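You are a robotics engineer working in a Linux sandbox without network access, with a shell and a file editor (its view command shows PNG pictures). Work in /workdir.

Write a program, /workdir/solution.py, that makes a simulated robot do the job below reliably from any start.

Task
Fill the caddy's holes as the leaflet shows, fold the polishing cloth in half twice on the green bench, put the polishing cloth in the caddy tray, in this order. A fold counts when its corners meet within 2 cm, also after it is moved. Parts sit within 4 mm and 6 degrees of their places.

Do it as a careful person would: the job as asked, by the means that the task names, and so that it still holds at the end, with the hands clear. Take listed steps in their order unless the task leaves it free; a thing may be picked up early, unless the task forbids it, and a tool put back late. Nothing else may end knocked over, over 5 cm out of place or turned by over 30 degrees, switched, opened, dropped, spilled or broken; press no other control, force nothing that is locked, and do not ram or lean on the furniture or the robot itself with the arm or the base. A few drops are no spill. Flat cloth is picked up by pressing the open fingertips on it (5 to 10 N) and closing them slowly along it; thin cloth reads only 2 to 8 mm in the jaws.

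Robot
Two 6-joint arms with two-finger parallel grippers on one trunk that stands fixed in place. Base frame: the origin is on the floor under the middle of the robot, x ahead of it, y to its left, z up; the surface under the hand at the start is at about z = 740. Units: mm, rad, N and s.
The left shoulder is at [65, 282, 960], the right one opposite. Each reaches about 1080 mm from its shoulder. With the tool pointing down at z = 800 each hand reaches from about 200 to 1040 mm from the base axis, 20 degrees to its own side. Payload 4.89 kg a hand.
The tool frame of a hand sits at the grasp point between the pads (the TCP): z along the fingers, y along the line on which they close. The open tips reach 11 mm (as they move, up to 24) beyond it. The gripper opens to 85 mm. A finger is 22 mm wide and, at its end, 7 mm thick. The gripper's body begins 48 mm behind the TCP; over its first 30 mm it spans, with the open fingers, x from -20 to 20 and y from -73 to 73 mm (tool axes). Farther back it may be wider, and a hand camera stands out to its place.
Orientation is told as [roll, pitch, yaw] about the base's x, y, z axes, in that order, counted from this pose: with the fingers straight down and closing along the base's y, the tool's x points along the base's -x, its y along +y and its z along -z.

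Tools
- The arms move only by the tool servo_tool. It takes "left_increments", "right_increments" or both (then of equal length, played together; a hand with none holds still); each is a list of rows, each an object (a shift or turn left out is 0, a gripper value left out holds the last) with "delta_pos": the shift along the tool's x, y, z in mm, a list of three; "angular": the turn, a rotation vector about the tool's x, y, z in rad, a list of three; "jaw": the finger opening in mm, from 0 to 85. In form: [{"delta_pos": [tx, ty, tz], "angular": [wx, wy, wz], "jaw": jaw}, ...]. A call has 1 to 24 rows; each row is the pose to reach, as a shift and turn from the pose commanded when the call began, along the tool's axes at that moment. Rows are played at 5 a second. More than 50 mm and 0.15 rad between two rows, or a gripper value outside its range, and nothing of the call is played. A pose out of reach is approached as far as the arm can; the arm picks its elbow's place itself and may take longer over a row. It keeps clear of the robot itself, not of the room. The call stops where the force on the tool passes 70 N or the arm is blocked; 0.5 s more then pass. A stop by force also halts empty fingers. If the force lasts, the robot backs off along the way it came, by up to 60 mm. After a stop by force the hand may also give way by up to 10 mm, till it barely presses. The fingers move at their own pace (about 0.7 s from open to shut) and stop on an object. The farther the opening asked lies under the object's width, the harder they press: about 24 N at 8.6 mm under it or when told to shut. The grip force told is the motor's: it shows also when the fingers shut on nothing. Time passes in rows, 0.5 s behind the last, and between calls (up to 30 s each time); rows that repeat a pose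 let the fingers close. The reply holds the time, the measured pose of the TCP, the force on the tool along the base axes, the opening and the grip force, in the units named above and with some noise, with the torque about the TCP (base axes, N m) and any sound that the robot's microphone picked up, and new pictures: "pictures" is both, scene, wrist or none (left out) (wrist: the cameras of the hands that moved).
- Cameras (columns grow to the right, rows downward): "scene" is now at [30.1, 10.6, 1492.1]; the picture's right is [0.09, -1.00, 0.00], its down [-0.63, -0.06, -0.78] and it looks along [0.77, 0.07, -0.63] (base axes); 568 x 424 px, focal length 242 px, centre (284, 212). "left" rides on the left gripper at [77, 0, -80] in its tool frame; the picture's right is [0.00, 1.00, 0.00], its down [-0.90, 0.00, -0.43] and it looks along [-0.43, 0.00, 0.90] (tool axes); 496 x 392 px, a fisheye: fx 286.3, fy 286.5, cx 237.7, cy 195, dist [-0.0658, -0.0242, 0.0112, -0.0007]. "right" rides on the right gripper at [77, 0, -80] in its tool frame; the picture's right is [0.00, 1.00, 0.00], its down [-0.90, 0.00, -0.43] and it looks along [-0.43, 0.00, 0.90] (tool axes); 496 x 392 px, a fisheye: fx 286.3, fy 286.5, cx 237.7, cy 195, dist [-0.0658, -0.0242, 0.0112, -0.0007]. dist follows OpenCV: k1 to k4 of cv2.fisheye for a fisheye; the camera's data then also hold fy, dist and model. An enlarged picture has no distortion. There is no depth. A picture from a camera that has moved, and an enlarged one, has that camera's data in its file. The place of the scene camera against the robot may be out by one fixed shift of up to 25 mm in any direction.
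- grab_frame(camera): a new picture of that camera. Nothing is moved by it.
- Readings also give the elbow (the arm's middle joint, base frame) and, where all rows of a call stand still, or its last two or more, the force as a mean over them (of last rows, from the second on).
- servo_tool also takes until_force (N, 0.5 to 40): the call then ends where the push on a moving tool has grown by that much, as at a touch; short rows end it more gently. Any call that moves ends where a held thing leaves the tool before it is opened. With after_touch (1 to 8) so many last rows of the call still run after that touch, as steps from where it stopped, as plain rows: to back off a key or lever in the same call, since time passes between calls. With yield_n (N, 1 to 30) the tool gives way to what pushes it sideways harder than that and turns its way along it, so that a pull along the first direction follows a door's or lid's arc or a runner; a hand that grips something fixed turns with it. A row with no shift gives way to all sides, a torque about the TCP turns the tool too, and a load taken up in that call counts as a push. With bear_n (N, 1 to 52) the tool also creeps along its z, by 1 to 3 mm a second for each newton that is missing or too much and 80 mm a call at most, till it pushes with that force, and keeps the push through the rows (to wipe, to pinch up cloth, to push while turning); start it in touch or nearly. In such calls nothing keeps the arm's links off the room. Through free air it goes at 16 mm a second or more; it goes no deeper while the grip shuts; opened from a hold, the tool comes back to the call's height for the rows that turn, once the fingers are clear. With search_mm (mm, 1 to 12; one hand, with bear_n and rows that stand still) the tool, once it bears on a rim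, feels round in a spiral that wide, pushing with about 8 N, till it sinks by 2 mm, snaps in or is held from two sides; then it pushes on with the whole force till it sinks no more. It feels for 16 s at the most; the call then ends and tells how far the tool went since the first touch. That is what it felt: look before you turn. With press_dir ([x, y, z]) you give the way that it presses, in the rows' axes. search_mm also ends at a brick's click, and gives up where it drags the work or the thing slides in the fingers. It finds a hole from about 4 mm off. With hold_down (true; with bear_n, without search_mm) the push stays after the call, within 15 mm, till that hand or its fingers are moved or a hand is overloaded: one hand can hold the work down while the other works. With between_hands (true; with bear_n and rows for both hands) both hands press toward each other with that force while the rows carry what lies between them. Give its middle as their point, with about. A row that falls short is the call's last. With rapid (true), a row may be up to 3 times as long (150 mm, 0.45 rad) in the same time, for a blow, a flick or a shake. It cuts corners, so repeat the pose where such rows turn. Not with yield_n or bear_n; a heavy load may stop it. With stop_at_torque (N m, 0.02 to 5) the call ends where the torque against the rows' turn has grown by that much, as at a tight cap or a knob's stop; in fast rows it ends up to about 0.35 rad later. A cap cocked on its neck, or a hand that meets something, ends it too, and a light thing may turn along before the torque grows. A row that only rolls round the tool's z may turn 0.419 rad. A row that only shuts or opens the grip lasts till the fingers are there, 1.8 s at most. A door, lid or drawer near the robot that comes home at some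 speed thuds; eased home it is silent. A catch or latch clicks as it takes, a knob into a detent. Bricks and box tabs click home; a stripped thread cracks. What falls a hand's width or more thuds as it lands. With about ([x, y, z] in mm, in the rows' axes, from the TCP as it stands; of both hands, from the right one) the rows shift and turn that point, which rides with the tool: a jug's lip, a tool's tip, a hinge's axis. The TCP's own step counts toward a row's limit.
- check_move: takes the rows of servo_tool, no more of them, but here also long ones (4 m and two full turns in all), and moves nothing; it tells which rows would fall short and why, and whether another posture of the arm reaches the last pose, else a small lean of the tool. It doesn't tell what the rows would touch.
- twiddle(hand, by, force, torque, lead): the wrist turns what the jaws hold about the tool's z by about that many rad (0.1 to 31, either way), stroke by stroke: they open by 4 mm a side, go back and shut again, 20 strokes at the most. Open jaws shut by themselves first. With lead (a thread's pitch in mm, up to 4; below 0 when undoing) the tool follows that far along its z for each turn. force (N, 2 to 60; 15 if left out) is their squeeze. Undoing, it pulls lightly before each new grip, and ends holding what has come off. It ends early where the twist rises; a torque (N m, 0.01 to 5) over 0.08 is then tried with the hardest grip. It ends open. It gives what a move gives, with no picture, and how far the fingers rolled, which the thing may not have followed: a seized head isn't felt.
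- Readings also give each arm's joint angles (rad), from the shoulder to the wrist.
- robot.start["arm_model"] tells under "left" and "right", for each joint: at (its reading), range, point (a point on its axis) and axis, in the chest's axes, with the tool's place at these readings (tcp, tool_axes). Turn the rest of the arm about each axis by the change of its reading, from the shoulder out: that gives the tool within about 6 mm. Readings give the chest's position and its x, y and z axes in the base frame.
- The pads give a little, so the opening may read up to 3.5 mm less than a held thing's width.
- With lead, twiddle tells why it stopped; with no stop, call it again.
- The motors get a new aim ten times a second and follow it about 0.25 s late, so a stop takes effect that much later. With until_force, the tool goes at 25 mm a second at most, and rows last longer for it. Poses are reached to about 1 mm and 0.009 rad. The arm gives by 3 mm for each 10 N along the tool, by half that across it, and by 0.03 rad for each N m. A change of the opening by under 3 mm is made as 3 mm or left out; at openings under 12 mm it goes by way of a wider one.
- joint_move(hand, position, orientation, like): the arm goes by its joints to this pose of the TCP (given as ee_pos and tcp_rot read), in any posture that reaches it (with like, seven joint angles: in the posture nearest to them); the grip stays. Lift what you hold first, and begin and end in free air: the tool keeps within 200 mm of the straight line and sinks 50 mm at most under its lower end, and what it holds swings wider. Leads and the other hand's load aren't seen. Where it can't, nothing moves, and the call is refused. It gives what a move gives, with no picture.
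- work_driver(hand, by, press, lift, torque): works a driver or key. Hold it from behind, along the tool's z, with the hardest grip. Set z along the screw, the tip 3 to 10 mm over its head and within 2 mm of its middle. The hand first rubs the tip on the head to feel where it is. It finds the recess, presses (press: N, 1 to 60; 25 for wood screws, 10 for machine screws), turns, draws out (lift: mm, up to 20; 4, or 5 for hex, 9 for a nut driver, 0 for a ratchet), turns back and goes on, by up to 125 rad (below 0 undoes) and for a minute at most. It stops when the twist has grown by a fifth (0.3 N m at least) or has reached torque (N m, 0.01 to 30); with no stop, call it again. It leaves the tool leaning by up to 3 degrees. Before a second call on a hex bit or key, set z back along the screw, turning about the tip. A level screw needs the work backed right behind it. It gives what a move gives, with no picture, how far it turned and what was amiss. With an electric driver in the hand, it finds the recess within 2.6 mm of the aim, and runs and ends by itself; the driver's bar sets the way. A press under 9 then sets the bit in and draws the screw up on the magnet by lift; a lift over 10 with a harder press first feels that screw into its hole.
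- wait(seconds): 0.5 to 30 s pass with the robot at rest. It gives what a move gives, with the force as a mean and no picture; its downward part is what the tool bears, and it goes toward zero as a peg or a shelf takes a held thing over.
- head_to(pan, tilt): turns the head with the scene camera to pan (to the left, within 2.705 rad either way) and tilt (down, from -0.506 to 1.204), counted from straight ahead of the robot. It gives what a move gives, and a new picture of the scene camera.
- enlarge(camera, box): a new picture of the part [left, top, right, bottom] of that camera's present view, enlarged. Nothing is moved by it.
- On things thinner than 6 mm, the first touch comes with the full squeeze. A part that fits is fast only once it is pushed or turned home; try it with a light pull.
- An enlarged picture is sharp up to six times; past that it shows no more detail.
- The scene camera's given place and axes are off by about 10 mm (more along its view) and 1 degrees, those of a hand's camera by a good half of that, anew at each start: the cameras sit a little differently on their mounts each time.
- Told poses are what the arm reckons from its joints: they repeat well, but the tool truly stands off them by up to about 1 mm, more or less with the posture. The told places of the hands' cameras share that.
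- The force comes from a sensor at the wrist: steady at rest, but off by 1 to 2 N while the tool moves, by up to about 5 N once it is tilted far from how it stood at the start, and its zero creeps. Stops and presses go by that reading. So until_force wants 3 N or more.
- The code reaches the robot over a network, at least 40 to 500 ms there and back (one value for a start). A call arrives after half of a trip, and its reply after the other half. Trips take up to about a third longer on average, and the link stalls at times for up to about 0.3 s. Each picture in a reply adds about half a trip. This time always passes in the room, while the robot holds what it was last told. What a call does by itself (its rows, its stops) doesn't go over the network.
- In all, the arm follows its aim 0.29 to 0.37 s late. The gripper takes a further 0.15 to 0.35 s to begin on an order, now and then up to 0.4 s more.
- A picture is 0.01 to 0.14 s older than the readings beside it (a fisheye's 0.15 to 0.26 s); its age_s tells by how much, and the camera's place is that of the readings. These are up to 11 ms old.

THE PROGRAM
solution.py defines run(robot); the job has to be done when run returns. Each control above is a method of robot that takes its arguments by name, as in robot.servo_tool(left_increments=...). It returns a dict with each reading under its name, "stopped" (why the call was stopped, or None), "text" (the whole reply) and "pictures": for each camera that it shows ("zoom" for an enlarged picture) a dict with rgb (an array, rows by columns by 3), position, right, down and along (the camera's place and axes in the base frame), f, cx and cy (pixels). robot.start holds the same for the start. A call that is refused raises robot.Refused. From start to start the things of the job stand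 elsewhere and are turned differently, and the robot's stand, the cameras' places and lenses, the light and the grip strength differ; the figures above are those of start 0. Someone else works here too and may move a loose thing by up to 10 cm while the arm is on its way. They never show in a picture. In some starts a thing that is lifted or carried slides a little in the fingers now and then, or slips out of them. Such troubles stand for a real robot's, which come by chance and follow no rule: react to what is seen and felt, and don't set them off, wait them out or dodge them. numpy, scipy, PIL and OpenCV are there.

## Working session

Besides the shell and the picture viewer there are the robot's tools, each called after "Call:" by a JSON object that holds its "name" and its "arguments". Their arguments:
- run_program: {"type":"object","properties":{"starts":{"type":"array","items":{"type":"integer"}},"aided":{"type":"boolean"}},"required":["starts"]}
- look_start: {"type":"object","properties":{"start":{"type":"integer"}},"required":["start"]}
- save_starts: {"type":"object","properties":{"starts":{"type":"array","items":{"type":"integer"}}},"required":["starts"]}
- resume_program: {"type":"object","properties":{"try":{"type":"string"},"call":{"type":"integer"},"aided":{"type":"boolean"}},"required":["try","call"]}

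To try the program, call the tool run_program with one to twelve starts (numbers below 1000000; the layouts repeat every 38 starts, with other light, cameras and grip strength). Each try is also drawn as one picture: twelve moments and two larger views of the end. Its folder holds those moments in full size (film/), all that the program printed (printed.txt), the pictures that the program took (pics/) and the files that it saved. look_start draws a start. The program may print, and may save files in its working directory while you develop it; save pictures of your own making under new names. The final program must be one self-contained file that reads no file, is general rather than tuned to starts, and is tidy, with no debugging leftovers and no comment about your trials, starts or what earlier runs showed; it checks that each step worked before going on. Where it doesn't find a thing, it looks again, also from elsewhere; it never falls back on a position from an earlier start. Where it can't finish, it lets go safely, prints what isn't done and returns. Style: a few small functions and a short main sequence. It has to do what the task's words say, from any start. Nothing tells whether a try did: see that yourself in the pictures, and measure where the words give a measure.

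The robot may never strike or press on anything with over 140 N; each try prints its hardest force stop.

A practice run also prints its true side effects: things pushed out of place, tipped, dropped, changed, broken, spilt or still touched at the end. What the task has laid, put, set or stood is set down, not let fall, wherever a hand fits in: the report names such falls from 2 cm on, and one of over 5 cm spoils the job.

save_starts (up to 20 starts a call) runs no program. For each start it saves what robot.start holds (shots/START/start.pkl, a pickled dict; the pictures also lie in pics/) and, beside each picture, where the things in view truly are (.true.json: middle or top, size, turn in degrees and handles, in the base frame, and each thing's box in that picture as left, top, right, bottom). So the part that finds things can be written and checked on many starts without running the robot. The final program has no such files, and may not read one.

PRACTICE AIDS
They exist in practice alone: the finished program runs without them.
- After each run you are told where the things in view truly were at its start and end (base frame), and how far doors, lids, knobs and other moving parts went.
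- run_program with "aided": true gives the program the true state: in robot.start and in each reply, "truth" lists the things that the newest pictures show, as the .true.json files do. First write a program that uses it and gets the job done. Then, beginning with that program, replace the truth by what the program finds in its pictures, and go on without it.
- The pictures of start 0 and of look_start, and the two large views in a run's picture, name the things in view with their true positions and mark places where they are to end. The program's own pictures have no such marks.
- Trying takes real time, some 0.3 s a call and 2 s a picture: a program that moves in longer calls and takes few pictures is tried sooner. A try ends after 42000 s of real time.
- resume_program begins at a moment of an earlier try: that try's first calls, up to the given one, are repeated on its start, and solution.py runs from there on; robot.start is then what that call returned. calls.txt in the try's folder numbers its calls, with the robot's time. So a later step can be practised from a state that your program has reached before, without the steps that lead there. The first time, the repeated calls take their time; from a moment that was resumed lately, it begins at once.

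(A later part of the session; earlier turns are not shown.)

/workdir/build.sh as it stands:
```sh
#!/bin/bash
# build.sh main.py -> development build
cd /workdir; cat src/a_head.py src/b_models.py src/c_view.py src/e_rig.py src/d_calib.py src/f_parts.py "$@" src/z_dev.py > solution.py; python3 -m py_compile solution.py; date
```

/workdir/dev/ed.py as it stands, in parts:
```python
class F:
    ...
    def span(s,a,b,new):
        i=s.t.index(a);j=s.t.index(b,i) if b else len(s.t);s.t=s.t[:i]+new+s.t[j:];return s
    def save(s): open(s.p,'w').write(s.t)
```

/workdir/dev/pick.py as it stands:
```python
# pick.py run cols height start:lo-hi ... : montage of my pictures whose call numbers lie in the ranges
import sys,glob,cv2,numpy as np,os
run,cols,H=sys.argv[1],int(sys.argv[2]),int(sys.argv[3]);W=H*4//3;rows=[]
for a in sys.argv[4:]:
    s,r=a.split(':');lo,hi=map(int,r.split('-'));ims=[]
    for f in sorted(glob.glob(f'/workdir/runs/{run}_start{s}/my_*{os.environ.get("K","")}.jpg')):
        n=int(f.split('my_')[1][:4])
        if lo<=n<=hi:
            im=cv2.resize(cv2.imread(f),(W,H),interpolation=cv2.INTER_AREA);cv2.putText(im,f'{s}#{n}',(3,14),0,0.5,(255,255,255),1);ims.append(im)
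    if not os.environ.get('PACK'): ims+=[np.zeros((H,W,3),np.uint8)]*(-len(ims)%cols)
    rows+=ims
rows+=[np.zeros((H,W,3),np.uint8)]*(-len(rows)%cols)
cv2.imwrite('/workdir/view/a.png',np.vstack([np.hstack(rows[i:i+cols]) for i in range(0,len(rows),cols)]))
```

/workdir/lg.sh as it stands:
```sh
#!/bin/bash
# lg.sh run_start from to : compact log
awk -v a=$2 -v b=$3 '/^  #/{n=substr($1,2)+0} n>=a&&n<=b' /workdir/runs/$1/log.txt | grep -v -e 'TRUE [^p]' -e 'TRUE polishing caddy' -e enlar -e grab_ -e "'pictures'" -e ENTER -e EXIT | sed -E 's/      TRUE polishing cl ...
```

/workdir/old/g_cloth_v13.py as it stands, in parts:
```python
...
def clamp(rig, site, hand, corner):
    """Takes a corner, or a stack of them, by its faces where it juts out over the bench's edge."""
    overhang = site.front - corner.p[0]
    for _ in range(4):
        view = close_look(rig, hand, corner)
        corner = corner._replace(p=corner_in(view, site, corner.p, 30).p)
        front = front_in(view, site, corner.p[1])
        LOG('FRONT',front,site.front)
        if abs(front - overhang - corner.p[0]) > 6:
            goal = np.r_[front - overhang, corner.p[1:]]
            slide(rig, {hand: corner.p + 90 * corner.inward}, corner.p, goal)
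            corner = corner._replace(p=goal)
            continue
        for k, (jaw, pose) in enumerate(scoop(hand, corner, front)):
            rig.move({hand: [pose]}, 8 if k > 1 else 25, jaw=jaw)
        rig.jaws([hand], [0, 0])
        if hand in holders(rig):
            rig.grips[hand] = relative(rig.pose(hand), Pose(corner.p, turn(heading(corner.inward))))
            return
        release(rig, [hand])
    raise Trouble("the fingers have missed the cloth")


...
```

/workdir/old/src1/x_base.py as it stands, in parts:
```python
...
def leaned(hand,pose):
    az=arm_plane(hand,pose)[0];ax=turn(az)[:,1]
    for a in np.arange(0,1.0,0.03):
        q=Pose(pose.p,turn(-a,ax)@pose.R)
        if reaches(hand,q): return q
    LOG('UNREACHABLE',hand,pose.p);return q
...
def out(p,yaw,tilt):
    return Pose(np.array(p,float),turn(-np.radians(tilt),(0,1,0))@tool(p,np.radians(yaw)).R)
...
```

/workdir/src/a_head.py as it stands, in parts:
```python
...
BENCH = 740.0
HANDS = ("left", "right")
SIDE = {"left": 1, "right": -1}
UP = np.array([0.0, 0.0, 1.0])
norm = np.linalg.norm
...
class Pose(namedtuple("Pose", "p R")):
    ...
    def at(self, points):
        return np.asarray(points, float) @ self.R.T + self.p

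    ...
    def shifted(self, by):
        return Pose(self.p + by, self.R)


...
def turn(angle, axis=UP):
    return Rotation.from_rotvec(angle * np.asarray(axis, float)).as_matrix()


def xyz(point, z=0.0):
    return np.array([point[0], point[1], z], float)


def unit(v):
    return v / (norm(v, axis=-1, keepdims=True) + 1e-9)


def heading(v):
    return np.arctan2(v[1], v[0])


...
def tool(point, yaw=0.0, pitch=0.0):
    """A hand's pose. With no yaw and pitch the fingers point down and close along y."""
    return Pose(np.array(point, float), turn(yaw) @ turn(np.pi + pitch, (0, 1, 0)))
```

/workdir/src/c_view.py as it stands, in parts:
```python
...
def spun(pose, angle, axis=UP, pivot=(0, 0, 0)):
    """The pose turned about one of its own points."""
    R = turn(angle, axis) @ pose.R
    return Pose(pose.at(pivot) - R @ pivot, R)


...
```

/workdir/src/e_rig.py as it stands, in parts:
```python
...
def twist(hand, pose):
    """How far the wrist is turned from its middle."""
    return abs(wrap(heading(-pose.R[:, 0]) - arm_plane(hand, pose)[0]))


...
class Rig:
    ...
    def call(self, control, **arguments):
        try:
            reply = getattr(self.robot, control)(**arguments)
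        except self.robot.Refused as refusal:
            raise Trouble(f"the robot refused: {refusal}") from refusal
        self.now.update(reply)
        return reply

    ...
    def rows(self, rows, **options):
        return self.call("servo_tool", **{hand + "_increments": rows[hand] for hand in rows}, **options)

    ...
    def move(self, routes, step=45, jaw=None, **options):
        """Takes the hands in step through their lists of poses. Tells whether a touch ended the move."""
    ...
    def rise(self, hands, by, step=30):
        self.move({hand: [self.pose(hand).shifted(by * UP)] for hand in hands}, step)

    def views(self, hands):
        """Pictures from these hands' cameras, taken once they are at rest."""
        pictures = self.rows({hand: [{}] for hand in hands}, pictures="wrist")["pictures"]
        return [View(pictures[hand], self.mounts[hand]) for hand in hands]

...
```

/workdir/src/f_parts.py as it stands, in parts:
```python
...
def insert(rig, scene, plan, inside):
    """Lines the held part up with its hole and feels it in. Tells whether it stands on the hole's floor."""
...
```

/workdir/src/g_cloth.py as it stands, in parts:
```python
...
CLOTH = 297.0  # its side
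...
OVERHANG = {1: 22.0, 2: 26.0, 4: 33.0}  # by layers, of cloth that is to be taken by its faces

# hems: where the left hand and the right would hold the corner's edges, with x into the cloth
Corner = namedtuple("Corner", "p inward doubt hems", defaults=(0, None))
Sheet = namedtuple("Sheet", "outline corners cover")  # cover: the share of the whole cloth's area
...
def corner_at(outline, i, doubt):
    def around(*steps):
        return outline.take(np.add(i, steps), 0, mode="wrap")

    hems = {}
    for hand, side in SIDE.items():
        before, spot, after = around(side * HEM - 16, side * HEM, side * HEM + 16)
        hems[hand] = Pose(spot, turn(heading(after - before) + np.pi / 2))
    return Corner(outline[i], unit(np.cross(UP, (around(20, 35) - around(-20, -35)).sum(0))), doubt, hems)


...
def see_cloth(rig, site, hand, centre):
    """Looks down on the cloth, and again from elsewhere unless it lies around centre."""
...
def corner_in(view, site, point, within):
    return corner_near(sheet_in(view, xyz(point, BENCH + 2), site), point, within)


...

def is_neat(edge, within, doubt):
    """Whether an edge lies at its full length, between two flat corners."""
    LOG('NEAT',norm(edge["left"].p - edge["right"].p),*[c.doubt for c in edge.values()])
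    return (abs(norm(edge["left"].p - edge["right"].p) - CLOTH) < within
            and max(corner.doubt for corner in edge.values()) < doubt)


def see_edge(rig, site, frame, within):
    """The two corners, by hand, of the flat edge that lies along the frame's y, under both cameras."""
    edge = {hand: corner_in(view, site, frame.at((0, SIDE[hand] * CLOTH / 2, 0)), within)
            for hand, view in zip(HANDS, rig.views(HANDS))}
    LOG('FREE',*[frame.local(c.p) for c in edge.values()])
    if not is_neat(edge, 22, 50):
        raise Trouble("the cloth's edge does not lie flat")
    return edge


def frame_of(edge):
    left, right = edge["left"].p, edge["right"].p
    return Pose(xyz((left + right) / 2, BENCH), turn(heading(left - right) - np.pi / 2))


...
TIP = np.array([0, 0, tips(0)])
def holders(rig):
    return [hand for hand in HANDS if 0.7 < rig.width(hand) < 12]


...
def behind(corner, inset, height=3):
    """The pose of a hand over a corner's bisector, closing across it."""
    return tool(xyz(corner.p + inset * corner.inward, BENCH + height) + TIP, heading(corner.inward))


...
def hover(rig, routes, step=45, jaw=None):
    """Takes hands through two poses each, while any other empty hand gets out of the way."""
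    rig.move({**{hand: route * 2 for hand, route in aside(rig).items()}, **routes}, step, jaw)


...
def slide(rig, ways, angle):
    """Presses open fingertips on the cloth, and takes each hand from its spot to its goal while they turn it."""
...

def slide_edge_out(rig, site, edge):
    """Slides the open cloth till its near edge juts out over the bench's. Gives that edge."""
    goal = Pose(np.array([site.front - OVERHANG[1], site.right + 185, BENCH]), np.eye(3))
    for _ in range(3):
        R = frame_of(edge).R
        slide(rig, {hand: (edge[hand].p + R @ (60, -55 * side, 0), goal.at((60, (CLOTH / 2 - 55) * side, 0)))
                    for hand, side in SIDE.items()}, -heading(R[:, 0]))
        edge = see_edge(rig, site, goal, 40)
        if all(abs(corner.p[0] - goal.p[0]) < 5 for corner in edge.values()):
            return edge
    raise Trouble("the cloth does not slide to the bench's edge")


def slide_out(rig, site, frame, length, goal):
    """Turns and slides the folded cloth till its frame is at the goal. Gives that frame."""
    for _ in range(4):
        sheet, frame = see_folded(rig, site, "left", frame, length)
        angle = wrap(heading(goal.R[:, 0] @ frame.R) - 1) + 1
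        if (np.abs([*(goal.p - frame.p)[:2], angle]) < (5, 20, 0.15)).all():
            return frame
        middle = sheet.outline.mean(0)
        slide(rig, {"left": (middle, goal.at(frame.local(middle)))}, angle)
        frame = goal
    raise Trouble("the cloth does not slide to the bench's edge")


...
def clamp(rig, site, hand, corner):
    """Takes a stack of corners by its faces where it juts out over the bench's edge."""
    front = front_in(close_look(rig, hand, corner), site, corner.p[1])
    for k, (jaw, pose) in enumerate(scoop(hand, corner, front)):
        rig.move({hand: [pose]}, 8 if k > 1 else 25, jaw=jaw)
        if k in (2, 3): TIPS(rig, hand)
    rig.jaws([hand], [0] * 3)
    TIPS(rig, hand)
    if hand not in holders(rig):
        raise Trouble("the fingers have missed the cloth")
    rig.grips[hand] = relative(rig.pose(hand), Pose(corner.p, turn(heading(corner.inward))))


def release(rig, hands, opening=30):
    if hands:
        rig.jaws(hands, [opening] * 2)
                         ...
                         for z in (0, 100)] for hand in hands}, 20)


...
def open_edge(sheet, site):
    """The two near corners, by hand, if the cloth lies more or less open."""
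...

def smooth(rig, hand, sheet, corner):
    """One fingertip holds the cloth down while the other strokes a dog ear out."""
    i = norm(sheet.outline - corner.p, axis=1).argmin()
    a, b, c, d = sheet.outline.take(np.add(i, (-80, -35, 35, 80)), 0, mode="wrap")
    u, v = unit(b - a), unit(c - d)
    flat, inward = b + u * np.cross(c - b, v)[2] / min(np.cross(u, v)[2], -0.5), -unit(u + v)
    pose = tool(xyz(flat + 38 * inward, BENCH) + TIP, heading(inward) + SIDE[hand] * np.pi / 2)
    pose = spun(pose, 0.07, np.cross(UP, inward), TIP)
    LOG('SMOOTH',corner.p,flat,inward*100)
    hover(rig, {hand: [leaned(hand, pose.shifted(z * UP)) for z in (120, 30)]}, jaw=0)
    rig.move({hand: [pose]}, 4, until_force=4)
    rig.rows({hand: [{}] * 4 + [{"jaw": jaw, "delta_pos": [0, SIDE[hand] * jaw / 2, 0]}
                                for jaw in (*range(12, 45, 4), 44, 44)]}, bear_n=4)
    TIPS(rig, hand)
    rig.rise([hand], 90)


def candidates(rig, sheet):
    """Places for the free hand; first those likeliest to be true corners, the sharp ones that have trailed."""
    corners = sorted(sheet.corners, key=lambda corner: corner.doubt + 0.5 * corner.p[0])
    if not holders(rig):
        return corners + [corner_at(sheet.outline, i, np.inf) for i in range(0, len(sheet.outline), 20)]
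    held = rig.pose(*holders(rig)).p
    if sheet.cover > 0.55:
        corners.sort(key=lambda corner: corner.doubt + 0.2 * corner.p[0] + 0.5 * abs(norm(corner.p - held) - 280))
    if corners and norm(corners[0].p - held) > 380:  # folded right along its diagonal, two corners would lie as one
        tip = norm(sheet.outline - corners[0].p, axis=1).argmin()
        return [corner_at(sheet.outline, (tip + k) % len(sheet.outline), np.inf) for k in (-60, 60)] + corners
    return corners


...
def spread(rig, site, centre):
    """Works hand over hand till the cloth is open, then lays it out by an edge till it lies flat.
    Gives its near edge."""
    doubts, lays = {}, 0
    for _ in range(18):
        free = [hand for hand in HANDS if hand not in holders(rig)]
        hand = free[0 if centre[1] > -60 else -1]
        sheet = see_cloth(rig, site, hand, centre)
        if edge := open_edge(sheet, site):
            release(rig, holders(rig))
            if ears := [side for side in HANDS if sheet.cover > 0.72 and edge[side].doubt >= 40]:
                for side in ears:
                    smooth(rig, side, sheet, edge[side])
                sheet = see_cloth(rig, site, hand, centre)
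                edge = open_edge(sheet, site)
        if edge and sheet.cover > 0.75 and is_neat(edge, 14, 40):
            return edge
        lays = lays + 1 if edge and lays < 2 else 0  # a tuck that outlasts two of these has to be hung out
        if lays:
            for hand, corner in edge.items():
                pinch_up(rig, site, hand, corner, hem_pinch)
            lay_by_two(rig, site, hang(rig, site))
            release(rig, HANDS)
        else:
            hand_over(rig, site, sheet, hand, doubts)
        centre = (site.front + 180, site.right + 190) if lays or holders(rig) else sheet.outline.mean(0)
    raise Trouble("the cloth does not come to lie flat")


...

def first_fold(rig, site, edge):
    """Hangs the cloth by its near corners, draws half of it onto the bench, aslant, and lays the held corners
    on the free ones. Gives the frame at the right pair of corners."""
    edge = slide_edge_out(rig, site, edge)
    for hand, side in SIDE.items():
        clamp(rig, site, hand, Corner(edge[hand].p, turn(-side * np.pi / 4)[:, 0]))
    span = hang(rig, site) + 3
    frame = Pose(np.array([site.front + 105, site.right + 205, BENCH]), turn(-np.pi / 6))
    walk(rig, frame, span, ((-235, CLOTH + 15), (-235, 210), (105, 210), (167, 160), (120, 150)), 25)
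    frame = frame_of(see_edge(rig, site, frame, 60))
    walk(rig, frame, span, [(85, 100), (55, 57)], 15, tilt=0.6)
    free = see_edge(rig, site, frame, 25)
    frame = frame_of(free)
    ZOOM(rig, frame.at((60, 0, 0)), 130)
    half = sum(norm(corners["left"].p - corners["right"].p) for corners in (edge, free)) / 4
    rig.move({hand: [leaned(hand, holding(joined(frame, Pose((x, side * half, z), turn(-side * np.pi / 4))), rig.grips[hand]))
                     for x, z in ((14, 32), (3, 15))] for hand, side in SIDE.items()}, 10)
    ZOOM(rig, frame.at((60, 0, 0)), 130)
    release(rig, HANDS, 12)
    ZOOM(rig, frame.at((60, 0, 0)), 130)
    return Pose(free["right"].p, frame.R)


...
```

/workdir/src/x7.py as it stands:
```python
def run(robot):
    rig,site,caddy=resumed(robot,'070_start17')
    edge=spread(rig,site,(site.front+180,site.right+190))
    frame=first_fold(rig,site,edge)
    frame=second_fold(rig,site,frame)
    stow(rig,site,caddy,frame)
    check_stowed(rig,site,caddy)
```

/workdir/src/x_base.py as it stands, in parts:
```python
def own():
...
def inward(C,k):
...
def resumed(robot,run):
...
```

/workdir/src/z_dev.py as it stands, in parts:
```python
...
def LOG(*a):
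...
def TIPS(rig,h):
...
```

Call:
{"name": "resume_program", "arguments": {"try": "070_start17", "call": 227, "aided": true}}

```text
start 17: the program ran to its end; ended at 621 s after 46 calls; force stops 0; side effects: none; picture: runs/072_start17/film.png
truly, at the start (base frame, mm): polishing caddy middle [784.0, -255.0, 754.0], turned 89.0 degrees; shellac bottle middle [850.0, -33.0, 798.0], turned -73.0 degrees; oil dropper middle [979.0, 49.0, 791.0], turned 31.0 degrees; beeswax jar middle [792.0, 148.0, 767.0], turned -33.0 degrees; cork block middle [908.0, 193.0, 762.0], turned -3.0 degrees; polishing cloth middle [689.0, 327.0, 761.0], its own corners [[635.0, 410.0, 741.0], [724.0, 376.0, 741.0], [654.0, 218.0, 741.0], [708.0, 222.0, 769.0]], 19% lying open; green bench top [928.0, 80.0, 740.0], turned -90.0 degrees; caddy tray top [822.0, -256.0, 746.0], turned 89.0 degrees
truly, at the end (base frame, mm): polishing caddy middle [784.0, -255.0, 754.0], turned 89.0 degrees; shellac bottle middle [674.0, -331.0, 804.0], turned -79.0 degrees; oil dropper middle [675.0, -283.0, 797.0], turned 74.0 degrees; beeswax jar middle [674.0, -227.0, 773.0], turned -64.0 degrees; cork block middle [677.0, -170.0, 768.0], turned -91.0 degrees; polishing cloth middle [697.0, 91.0, 741.0], its own corners [[806.0, -57.0, 744.0], [792.0, 217.0, 751.0], [562.0, 240.0, 724.0], [556.0, -49.0, 730.0]], 87% lying open; green bench top [928.0, 80.0, 740.0], turned -90.0 degrees; caddy tray top [823.0, -256.0, 746.0], turned 89.0 degrees
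CRASH not lie flat")
<run_path>.Trouble: the cloth's edge does not lie flat

real 170
```

```bash
cd /workdir && ./lg.sh 072_start17 1 50 | cut -c1-200 | grep -v '^   T' | head -70; grep 'TRUE pol' runs/072_start17/log.txt | sed -n '3,9p' | cut -c28-; PACK=1 K='[sztc]' python3 dev/pick.py 072 5 220 17:0-50
```

```text
  #1 wait t=515/2 {'seconds': 0.5}
  #2 R9 [696 68 1166] [ 0 -6 28] w30 
SHEET 0.82 (913,185) d12 (648,-99) d17 (938,-71) d64 (677,176) d79
  #4 L2 [901 194 773] a-90 w30 
  #5 L9 [901 194 922] a-90 w30 
SMOOTH [677 175 742. ] [677 191 742. ] [ 54 -83  -0. ]
  #6 L19 [699 158 793] [ 4  0 33] w0.0 R19 [539 -519 1118] a0 w0.0 
  #7 L8 [699 158 764] [ 4  0 33] F[-0.2 -0.1 2.4] w0.0 {'until_force': 4}
  #8 L15 [687 177 764] [ 4  0 33] F[0.1 0.1 3.1] w44 {'bear_n': 4}
  #10 L4 [687 177 853] [ 4  0 33] w44 
  #11 L14 [540 521 1118] a0 w44 R14 [697 67 1169] [ 0 -6 28] w0.0 
SHEET 0.84 (931,190) d11 (648,-97) d22 (940,-71) d70 (676,180) d80
NEAT 278 79 22
  #13 L16 [707 148 848] a-44 w44 R16 [542 -520 1121] a0 w0.0 
CLOSE [675 179] (676,177) d78 off[  8. 253.]
  #15 L8 [690 152 797] a-104 w30 
  #16 L7 [690 153 766] a-104 F[-0.2 -0.1 0.8] w30 {'until_force': 6}
  #17 L14 [705 149 764] a-104 F[-1.8 0.1 7.4] w0.8 {'bear_n': 7}
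  #18 L2 [705 149 766] a-104 w0.8 
  #19 R14 [682 -66 850] a41 w0.0 
CLOSE [647 -97] (646,-95) d2 off[  0. 280.]
  #21 R6 [666 -76 797] a87 w30 
  #22 R7 [667 -76 766] a86 F[0.2 -0.7 0.2] w30 {'until_force': 6}
  #23 R14 [683 -76 764] a86 F[-2.0 -0.3 6.8] w1.6 {'bear_n': 7}
  #24 R2 [682 -76 766] a86 w1.2 
  #25 L12 [601 182 1090] a-90 w0.8 R12 [602 -41 1091] a90 w1.2 
  #28 L24 [862 170 814] a-90 w0.8 R24 [860 -51 813] [-2 -1 90] w1.2 
  #29 L2 [903 170 774] a-90 w0.8 R2 [899 -51 773] [-3 -1 90] w1.2 
  #30 L2 [903 170 774] a-90 w29 R2 [899 -51 773] [-3 -1 90] w30 
  #31 L9 [902 170 924] a-90 w29 R9 [896 -52 924] [-6 -2 90] w30 
  #32 L14 [730 106 1171] a-14 w29 R14 [539 -521 1115] a0 w30 
SHEET 0.89 (641,228) d5 (901,-73) d17 (636,-60) d59 (895,214) d82
SMOOTH [636 -60 742. ] [633.  -62 742. ] [74.  67 -0. ]
  #34 L16 [540 520 1120] a0 w0.0 R16 [661 -35 795] [ -4   0 -47] w0.0 
  #35 R8 [662 -35 765] [ -4   0 -48] F[0.2 -0.5 1.2] w0.0 {'until_force': 4} stopped in row 8 (right hand): touch
  #36 R15 [646 -50 764] [ -4   0 -48] F[0.3 -0.5 4.5] w44 {'bear_n': 4}
  #38 R4 [646 -50 852] [ -4   0 -48] w44 
  #39 L13 [732 106 1172] a-15 w0.0 R13 [541 -518 1121] a0 w44 
SHEET 0.89 (898,-75) d9 (641,228) d9 (634,-63) d23 (893,216) d83
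NEAT 291 8.76 22
  #41 L23 [701 171 785] a-1 w60 R23 [696 -9.2 785] a-1 w60 
  #42 L9 [699 172 759] a-1 F[-0.5 -0.4 2.3] w60 R9 [696 -9.4 759] a-1 F[0.4 -0.3 1.3] w60 {'until_force': 4}
  #43 L8 [699 172 759] a-1 F[-0.7 -0.3 5.1] w60 R8 [696 -9.3 759] a-1 F[-0.2 -1.0 4.7] w60 {'bear_n': 5}
  #44 L13 [615 187 759] a1 F[0.7 -1.2 5.6] w60 R13 [616 1.5 759] a1 F[1.5 0.0 3.7] w60 {'bear_n': 5}
  #45 L3 [614 188 838] a1 w60 R3 [614 1.1 837] a1 w60 
CLOSE [555.  243] (565,237) d58 off[  4. 228.]
CLOSE [555.  -53] (559,-47) d0 off[  4. 247.]
FREE [ 10 142.    2. ] [   3.8 -141    2. ]
NEAT 283 58 0.35
CRASH Traceback (most recent call last):
  File "solution.py",line 1499,in run
    try: _run(spy)
         ~~~~^^^^^
  File "solution.py",line 1458,in run
    frame=first_fold(rig,site,edge)
  File "solution.py",line 1551,in g
  File "solution.py",line 1312,in first_fold
    edge = slide_edge_out(rig,site,edge)
  File "solution.py",line 1551,in g
  File "solution.py",line 1056,in slide_edge_out
    edge = see_edge(rig,site,goal,40)
  File "solution.py",line 949,in see_edge
    raise Trouble("the cloth's edge does not lie flat")
<run_path>.Trouble: the cloth's edge does not lie flat

[[648, -101, 741], [688, 175, 753], [915, 190, 766], [937, -69, 741]] 0.83 766.0
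[[648, -101, 741], [688, 175, 753], [929, 191, 747], [937, -69, 741]] 0.83 762.0
[[648, -99, 741], [682, 182, 755], [928, 193, 749], [937, -69, 741]] 0.84 761.0
[[648, -99, 741], [681, 183, 752], [928, 193, 749], [937, -69, 741]] 0.84 761.0
[[647, -95, 741], [706, 180, 741], [927, 198, 749], [936, -70, 741]] 0.81 761.0
[[646, -95, 741], [705, 180, 741], [927, 198, 749], [936, -70, 741]] 0.81 761.0
[[646, -95, 741], [704, 180, 742], [927, 198, 749], [936, -70, 741]] 0.81 761.0
```

View /workdir/view/a.png

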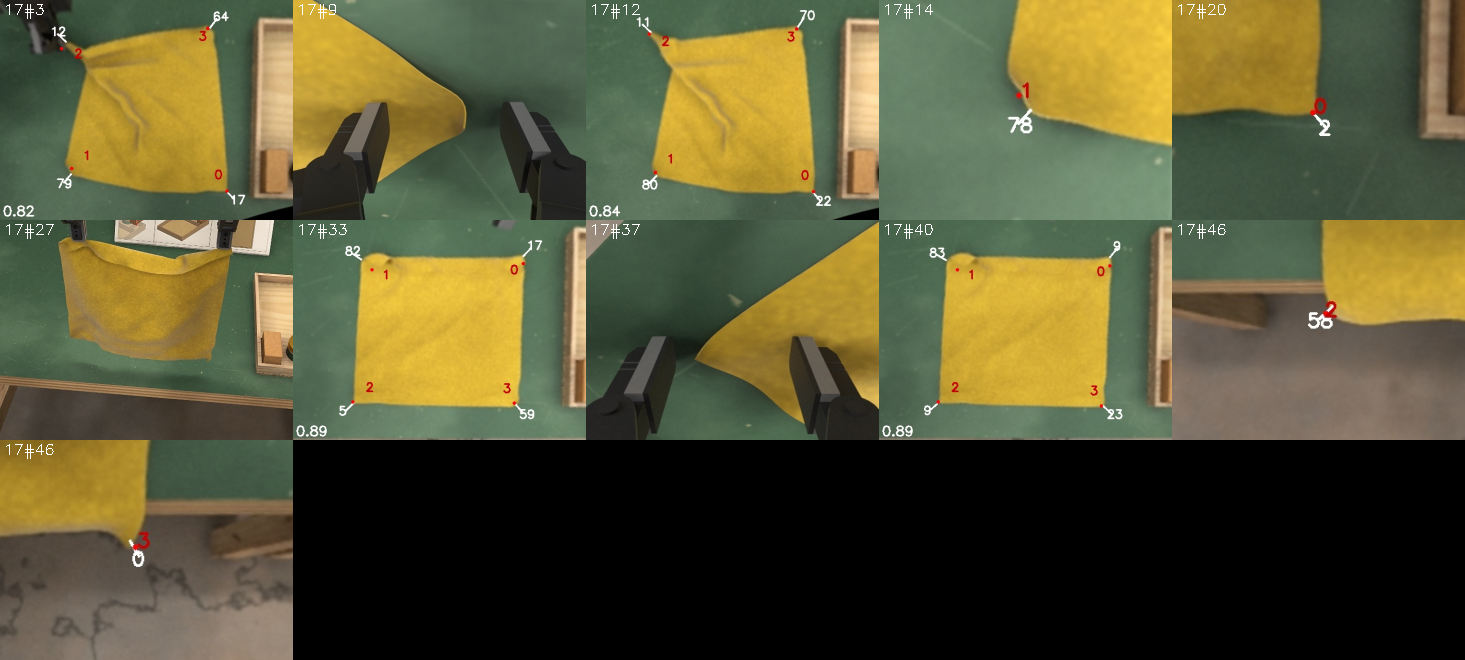

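```bash
cd /workdir && awk '/#31 /,/#44 /' runs/072_start17/log.txt | grep -E 'TRUE pol|^  #' | cut -c1-130 | awk '/TRUE/{print p, $0} {p=$1}' | cut -c1-140; cat > src/x8.py <<'E'
def run(robot):
    rig,site,caddy=resumed(robot,'070_start17')
    sheet=see_cloth(rig,site,'right',(site.front+180,site.right+190));edge=open_edge(sheet,site)
    release(rig,holders(rig))
    flat=np.array([677,191,742.]);inward=unit(np.array([0.54,-0.83,0]));hand='left'
    LOG('EAR0',own()[1])
    for wait,tilt,bear in ((0,0.05,4),(4,0.05,4),(15,0.05,4),(0,0.0,12),(10,0.0,12)):
        pose = tool(xyz(flat + 36 * inward, BENCH) + TIP, heading(inward) + np.pi / 2)
        pose = spun(pose, tilt, np.cross(UP, inward), TIP)
        rig.move({hand:[pose.shifted(30*UP)]},jaw=0)
        rig.move({hand: [pose]}, 4, until_force=4)
        rig.rows({hand: [{}] * 4 + [{"jaw": jaw, "delta_pos": [0, jaw / 2, 0]} for jaw in (12,16,20,24,24,24)]}, bear_n=bear)
        if wait: rig.call('wait',seconds=wait)
        TIPS(rig,hand)
        LOG('EAR held',own()[1])
        rig.rise([hand],40)
        rig.call('wait',seconds=1)
        LOG('EAR',wait,tilt,bear,own()[1])
E
./build.sh src/g_cloth.py src/x_base.py src/x8.py
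```

```text
#31       TRUE polishing cloth [[887, -73, 746], [876, 196, 752], [641, 230, 741], [639, -57, 752]] 0.87 762.0
#35       TRUE polishing cloth [[887, -73, 746], [876, 196, 752], [641, 230, 741], [639, -57, 752]] 0.87 761.0
#36       TRUE polishing cloth [[883, -75, 745], [876, 196, 752], [641, 230, 741], [635, -59, 752]] 0.87 762.0
#38       TRUE polishing cloth [[883, -75, 745], [876, 196, 752], [641, 230, 741], [634, -60, 751]] 0.88 762.0
#42       TRUE polishing cloth [[883, -75, 745], [876, 196, 752], [641, 229, 741], [634, -60, 751]] 0.88 762.0
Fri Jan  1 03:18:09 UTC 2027
```

Call:
{"name": "resume_program", "arguments": {"try": "070_start17", "call": 227, "aided": true}}

```text
start 17: the program ran to its end; ended at 605 s after 38 calls; force stops 0; side effects: none; picture: runs/073_start17/film.png
truly, at the start (base frame, mm): polishing caddy middle [784.0, -255.0, 754.0], turned 89.0 degrees; shellac bottle middle [850.0, -33.0, 798.0], turned -73.0 degrees; oil dropper middle [979.0, 49.0, 791.0], turned 31.0 degrees; beeswax jar middle [792.0, 148.0, 767.0], turned -33.0 degrees; cork block middle [908.0, 193.0, 762.0], turned -3.0 degrees; polishing cloth middle [689.0, 327.0, 761.0], its own corners [[635.0, 410.0, 741.0], [724.0, 376.0, 741.0], [654.0, 218.0, 741.0], [708.0, 222.0, 769.0]], 19% lying open; green bench top [928.0, 80.0, 740.0], turned -90.0 degrees; caddy tray top [822.0, -256.0, 746.0], turned 89.0 degrees
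truly, at the end (base frame, mm): polishing caddy middle [784.0, -255.0, 754.0], turned 89.0 degrees; shellac bottle middle [674.0, -331.0, 804.0], turned -79.0 degrees; oil dropper middle [675.0, -283.0, 797.0], turned 74.0 degrees; beeswax jar middle [674.0, -227.0, 773.0], turned -64.0 degrees; cork block middle [677.0, -170.0, 768.0], turned -91.0 degrees; polishing cloth middle [787.0, 57.0, 743.0], its own corners [[638.0, -85.0, 741.0], [667.0, 199.0, 753.0], [925.0, 205.0, 741.0], [928.0, -72.0, 741.0]], 90% lying open; green bench top [928.0, 80.0, 740.0], turned -90.0 degrees; caddy tray top [823.0, -256.0, 746.0], turned 89.0 degrees
real 173
```

```bash
cd /workdir; grep EAR runs/073_start17/log.txt; PACK=1 K='[t]' python3 dev/pick.py 073 5 200 17:0-50
```

```text
EAR0 [688. 175. 753.]
EAR held [680. 187. 742.]
EAR 0 0.05 4 [683. 182. 753.]
EAR held [680. 186. 742.]
EAR 4 0.05 4 [682. 182. 752.]
EAR held [679. 186. 742.]
EAR 15 0.05 4 [682. 181. 752.]
EAR held [676. 191. 751.]
EAR 0 0.0 12 [676. 189. 753.]
EAR held [674. 194. 753.]
EAR 10 0.0 12 [667. 199. 753.]
```

```bash
cd /workdir && python3 - <<'E'
import sys;sys.path.insert(0,'dev');from ed import F
f=F('g_cloth.py')
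f.rep('''# hems: where the left hand and the right would hold the corner's edges, with x into the cloth
Corner = namedtuple("Corner", "p inward doubt hems", defaults=(0, None))''','''# hems: where the left hand and the right would hold the corner's edges, with x into the cloth;
# flat: if the corner is dog-eared, the corner as it would lie without that
Corner = namedtuple("Corner", "p inward doubt hems flat", defaults=(0, None, None))''')
f.rep('''    return Corner(outline[i], unit(np.cross(UP, (around(20, 35) - around(-20, -35)).sum(0))), doubt, hems)
''','''    a, b, c, d = around(-80, -35, 35, 80)
    u, v, flat = unit(b - a), unit(c - d), None
    if doubt >= 40 and np.cross(u, v)[2] < -0.93:
        meeting = b + u * np.cross(c - b, v)[2] / np.cross(u, v)[2] - 2 * (u + v)
        flat = Corner(meeting, -unit(u + v)) if norm(meeting - outline[i]) < 24 else None
    return Corner(outline[i], unit(np.cross(UP, (around(20, 35) - around(-20, -35)).sum(0))), doubt, hems, flat)
''')
f.rep('''def is_neat(edge, within, doubt):''','''def flattened(edge):
    return {hand: corner.flat or corner for hand, corner in edge.items()}


def is_neat(edge, within, doubt):''')
f.rep('''    edge = {hand: corner_in(view, site, frame.at((0, SIDE[hand] * CLOTH / 2, 0)), within)
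            for hand, view in zip(HANDS, rig.views(HANDS))}
''','''    edge = flattened({hand: corner_in(view, site, frame.at((0, SIDE[hand] * CLOTH / 2, 0)), within)
                      for hand, view in zip(HANDS, rig.views(HANDS))})
''').rep('is_neat(edge, 22, 50)','is_neat(edge, 22, 60)')
f.span('def slide_edge_out(','def slide_out(','''def slide_edge_out(rig, site, frame):
    """Slides the open cloth till its near edge juts out over the bench's. Gives that edge, as if it did not droop."""
    hover(rig, {hand: [tool(frame.at((60, 95 * side, z)) + TIP) for z in (170, 90)] for hand, side in SIDE.items()}, jaw=60)
    edge = see_edge(rig, site, frame, 30)
    R = frame_of(edge).R
    goals = {hand: np.array([site.front - OVERHANG[1], site.right + 185 + side * (CLOTH / 2 - 1), BENCH + 2])
             for hand, side in SIDE.items()}
    slide(rig, {hand: (edge[hand].p + R @ (60, -55 * side, 0), goals[hand] + (60, -55 * side, 0))
                for hand, side in SIDE.items()}, -heading(R[:, 0]))
    for hand, view in zip(HANDS, rig.views(HANDS)):
        corner_in(view, site, goals[hand] + (5, 0, 0), 22)
    return {hand: Corner(goals[hand], turn(-side * np.pi / 4)[:, 0]) for hand, side in SIDE.items()}


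''')
f.span('def smooth(','def candidates(','''def smooth(rig, corner):
    """One fingertip holds the cloth down while the other strokes a dog ear out."""
    hand = "left" if corner.inward[1] < 0 else "right"
    pose = min((spun(behind(corner, 35, 0), angle) for angle in (-np.pi / 2, np.pi / 2)), key=lambda pose: twist(hand, pose))
    pose = spun(pose, 0.06, np.cross(UP, corner.inward), TIP)
    LOG('SMOOTH',corner.p,corner.inward*100)
    hover(rig, {hand: [leaned(hand, pose.shifted(z * UP)) for z in (120, 30)]}, jaw=0)
    rig.move({hand: [leaned(hand, pose)]}, 4, until_force=4)
    outward = -corner.inward @ rig.pose(hand).R
    rig.rows({hand: [{}] * 4 + [{"jaw": jaw, "delta_pos": (jaw / 2 * outward).tolist()}
                                for jaw in (*range(12, 37, 4), 36, 36)]}, bear_n=4)
    TIPS(rig, hand)
    rig.rise([hand], 90)


''')
f.span('''            if ears := [side''','''        lays = lays + 1''','''            if sheet.cover > 0.75 and is_neat(flattened(edge), 14, 40):
                for ear in filter(None, (corner.flat for corner in sheet.corners)):
                    smooth(rig, ear)
                return frame_of(flattened(edge))
''')
f.rep('    Gives its near edge."""','    Gives the frame in the middle of its near edge."""')
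f.rep('def first_fold(rig, site, edge):','def first_fold(rig, site, frame):').rep('''    edge = slide_edge_out(rig, site, edge)
    for hand, side in SIDE.items():
        clamp(rig, site, hand, Corner(edge[hand].p, turn(-side * np.pi / 4)[:, 0]))
''','''    edge = slide_edge_out(rig, site, frame)
    for hand, corner in edge.items():
        clamp(rig, site, hand, corner)
''')
f.rep('"""Takes a stack of corners by its faces','"""Takes a corner, or a stack of them, by its faces')
f.save()
E
./build.sh src/g_cloth.py src/x_base.py src/x7.py
```

```text
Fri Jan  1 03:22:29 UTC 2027
```

Call:
{"name": "resume_program", "arguments": {"try": "070_start17", "call": 227, "aided": true}}

```text
start 17: the program ran to its end; ended at 702 s after 95 calls; force stops 1, the hardest at 73 N; side effects: pk cloth is still touched; picture: runs/074_start17/film.png
truly, at the start (base frame, mm): polishing caddy middle [784.0, -255.0, 754.0], turned 89.0 degrees; shellac bottle middle [850.0, -33.0, 798.0], turned -73.0 degrees; oil dropper middle [979.0, 49.0, 791.0], turned 31.0 degrees; beeswax jar middle [792.0, 148.0, 767.0], turned -33.0 degrees; cork block middle [908.0, 193.0, 762.0], turned -3.0 degrees; polishing cloth middle [689.0, 327.0, 761.0], its own corners [[635.0, 410.0, 741.0], [724.0, 376.0, 741.0], [654.0, 218.0, 741.0], [708.0, 222.0, 769.0]], 19% lying open; green bench top [928.0, 80.0, 740.0], turned -90.0 degrees; caddy tray top [822.0, -256.0, 746.0], turned 89.0 degrees
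truly, at the end (base frame, mm): polishing caddy middle [784.0, -255.0, 754.0], turned 89.0 degrees; shellac bottle middle [674.0, -331.0, 804.0], turned -79.0 degrees; oil dropper middle [675.0, -283.0, 797.0], turned 74.0 degrees; beeswax jar middle [674.0, -227.0, 773.0], turned -64.0 degrees; cork block middle [677.0, -170.0, 768.0], turned -91.0 degrees; polishing cloth middle [758.0, 168.0, 748.0], its own corners [[820.0, 205.0, 749.0], [702.0, 250.0, 753.0], [701.0, 260.0, 741.0], [721.0, 241.0, 786.0]], 27% lying open; green bench top [928.0, 80.0, 740.0], turned -90.0 degrees; caddy tray top [823.0, -256.0, 746.0], turned 89.0 degrees; leaflet middle [1155.0, 10.0, 873.0], turned -93.0 degrees
CRASH  are from after the stop); the commanded pose is now the measured one

real 440
```

```bash
cd /workdir && ./lg.sh 074_start17 1 75 | cut -c1-170 | tail -n +8 | head -110; python3 dev/story.py 074; PACK=1 K='[sztpc]' python3 dev/pick.py 074 6 190 17:0-200
```

```text
NEAT 290 0 20
SMOOTH [939 -74 742. ] [-77  62  -0. ]
  #6 L15 [538 519 1119] a0 w0.0 R15 [909 -51 793] [-5 -3 51] w0.0 
  #7 R8 [910 -52 765] [-6 -3 51] F[0.2 -0.9 1.3] w0.0 {'until_force': 4}
   T 648,-101,741 | 688,175,753 | 929,191,747 | 938,-69,741
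  #8 R13 [923 -63 766] [-6 -3 52] F[-0.4 -0.1 3.6] w36 {'bear_n': 4}
   T 650,-102,741 | 688,175,753 | 930,192,748 | 940,-75,741
  #10 R4 [924 -63 854] [-6 -3 52] w36 
   T 650,-102,741 | 688,175,753 | 930,192,748 | 942,-76,741
SMOOTH [679 189 742. ] [ 54 -84  -0. ]
  #11 L18 [700 159 793] [ 3  0 33] w0.0 R18 [539 -517 1122] a0 w0.0 
  #12 L8 [699 158 765] [ 4  0 33] F[-0.2 -0.1 1.3] w0.0 {'until_force': 4} stopped in row 8 (left hand): touch
   T 650,-102,741 | 688,174,753 | 930,192,748 | 942,-76,741
  #13 L13 [689 174 764] [ 3  0 33] F[0.4 -0.9 3.6] w36 {'bear_n': 4}
   T 650,-102,741 | 684,179,754 | 930,192,748 | 942,-76,741
  #15 L4 [689 174 853] [ 3  0 33] w36 
   T 650,-102,741 | 683,180,754 | 930,192,748 | 942,-76,741
  #16 L14 [734 132 854] a0 w60 R14 [713 -55 853] a0 w60 
CLOSE [679 192] (681,180) d75 off[  2. 249.]
CLOSE [ 647 -102] (651,-101) d8 off[  2. 282.]
FREE [  0.6 140   2. ] [   2.7 -146    2. ]
NEAT 286 0 8.14
  #18 L4 [733 123 784] a-3 w60 R4 [716 -52 784] a-3 w60 
  #19 L9 [733 123 759] a-3 F[-0.1 -0.5 2.1] w60 R9 [716 -52 759] a-3 F[0.3 0.0 1.7] w60 {'until_force': 4}
   T 650,-102,741 | 683,180,754 | 930,192,748 | 942,-76,741
  #20 L8 [733 123 759] a-3 F[-0.5 0.0 4.8] w60 R8 [716 -52 759] a-3 F[0.3 -0.4 4.8] w60 {'bear_n': 5}
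  #21 L20 [615 186 759] a3 F[0.8 -1.1 4.9] w60 R20 [615 2.4 759] a3 F[1.3 -0.8 4.3] w60 {'bear_n': 5}
   T 569,-52,723 | 556,235,741 | 812,266,741 | 845,-14,741
  #22 L3 [615 187 837] a3 w60 R3 [615 2.7 837] a3 w60 
   T 569,-51,721 | 555,236,739 | 811,267,741 | 845,-13,741
CLOSE [560.  242] (558,235) d38 off[  3. 255.]
CLOSE [560.  -52] (571,-48) d17 off[  4. 276.]
  #24 L16 [587 211 849] a-45 w60 R16 [541 -521 1118] a0 w60 
  #26 L13 [574 285 837] [ 51   1 -90] w70 
  #27 L4 [576 285 749] [ 52   0 -90] w70 
  #28 L1 [583 286 750] [ 52   0 -90] w70 
  #30 L9 [584 221 749] [ 52   0 -90] w70 
   T 569,-51,721 | 555,233,742 | 811,267,741 | 845,-13,741
  #32 L3 [562 220 757] [ 52   0 -90] w15 
   T 568,-51,721 | 563,228,766 | 811,267,741 | 845,-13,741
  #33 L1 [558 220 758] [ 52   0 -90] w2.0 
   T 567,-51,721 | 555,232,761 | 810,267,741 | 845,-13,741
  #34 L3 [558 220 758] [ 52   0 -90] w2.0 
   T 566,-51,721 | 555,232,761 | 810,267,741 | 845,-13,741
  #36 R14 [588 -20 847] a45 w60 
  #38 R13 [575 -96 837] [-51   0  90] w70 
  #39 R4 [576 -96 750] [-52   0  90] w70 
  #40 R2 [583 -96 750] [-52   0  90] w70 
   T 566,-51,722 | 555,232,761 | 810,267,741 | 845,-13,741
   T 567,-51,721 | 555,232,761 | 810,267,741 | 845,-13,741
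  #42 R9 [584 -30 749] [-51   0  90] w70 
   T 568,-51,721 | 555,232,761 | 810,267,741 | 845,-13,741
  #44 R3 [562 -31 757] [-52   0  90] w14 
   T 567,-50,746 | 555,232,761 | 810,267,741 | 845,-13,741
  #45 R1 [558 -30 759] [-52   0  90] w2.0 
   T 573,-50,747 | 555,232,761 | 809,265,741 | 835,-17,741
  #46 R3 [558 -30 759] [-52   0  90] w2.0 
  #48 L15 [602 193 1091] a-90 w2.0 R15 [603 -53 1089] a90 w2.0 
   T 603,-73,1071 | 602,205,1095 | 603,219,800 | 616,-68,803
   T 603,-73,1071 | 602,205,1095 | 608,219,800 | 611,-68,803
   T 604,-73,1071 | 602,205,1094 | 616,219,800 | 605,-68,803
  #51 L24 [709 243 973] a-120 w2.0 R24 [584 28 973] a60 w2.0 
   T 575,12,955 | 715,253,977 | 580,317,741 | 566,36,687
  #52 L12 [848 163 914] a-120 w2.0 R12 [724 -52 914] a60 w2.0 
   T 714,-69,895 | 854,173,918 | 753,240,741 | 621,-15,752
CLOSE [756 243] (752,237) d0 off[  3. 120.]
CLOSE [607 -13] (621,-14) d30 off[  1. 108.]
FREE [ -0.  140   2. ] [  11 -141    2. ]
NEAT 282 0.0 30
  #54 L9 [780 203 816] [  34    0 -117] w2.0 R9 [665 -16 816] [-34   0  62] w2.0 
   T 666,-38,801 | 785,214,819 | 753,240,741 | 621,-15,752
CLOSE [755 243] (753,239) d0 off[ 1. 40.]
CLOSE [617 -19] (624,-15) d61 off[ 3. 48.]
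FREE [  0.1 143   2. ] [  -0.5 -145    2. ]
NEAT 288 0.0 0
  #57 L7 [749 217 770] [  52    0 -118] w2.0 R7 [632 -1.4 772] [-52   0  62] w2.0 
   T 637,-25,760 | 753,229,773 | 753,240,741 | 621,-14,752
   T 637,-25,761 | 753,229,773 | 753,240,741 | 621,-14,752
  #59 L2 [749 217 770] [  52    0 -118] w12 R2 [632 -1.5 772] [-52   0  62] w12 
   T 634,-24,757 | 758,222,773 | 753,240,741 | 621,-14,752
  #60 L9 [715 235 901] [  52    0 -118] w12 R9 [598 16 903] [-52   0  62] w12 
   T 629,-23,742 | 751,231,753 | 753,240,741 | 621,-16,750
  #62 L20 [729 87 1172] a-16 w12 R20 [538 -519 1119] a0 w12 
SHEET 0.5 (738,-88) d12 (752,239) d13 (881,177) d18 (621,-18) d59
OBLONG 0.51 1.03 0.5 0.95 152 304
  #64 L14 [750 76 783] a1 w60 R14 [540 -520 1120] a0 w60 
  #65 L9 [751 77 760] a1 F[-0.3 0.0 1.6] w60 {'until_force': 4}
  #66 L8 [751 77 759] a1 F[-0.7 0.2 3.7] w60 {'bear_n': 5}
  #67 L10 [694 105 759] a-1 F[0.8 -0.7 5.0] w60 {'bear_n': 5}
   T 572,6,742 | 702,259,753 | 705,268,741 | 563,13,746
  #68 L3 [694 105 837] a-1 w60 
   T 571,6,742 | 702,259,753 | 705,268,741 | 562,13,746
  #69 L8 [707 95 1172] [  0   6 -16] w60 R8 [540 -520 1120] a0 w60 
SHEET 0.5 (680,-59) d13 (829,196) d14 (704,266) d18 (566,12) d37
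OBLONG 0.51 1.01 0.5 0.97 150 300
  #71 L9 [597 21 849] a15 w60 R9 [539 -519 1120] a0 w60 
  #73 L20 [575 80 837] [ 51   0 -90] w70 
  #74 L4 [574 79 749] [ 51   0 -90] w70 
  #75 L2 [584 80 749] [ 52   0 -90] w70 
17: s.82 n(290,0,20) F1#15 n(287,0,8) n(283,0,30) n(289,0,0) fold1<15 13> s.5 s.5 slide<15 12> s.49 R? [#95 CRASH Traceback (most recent call last):]
```

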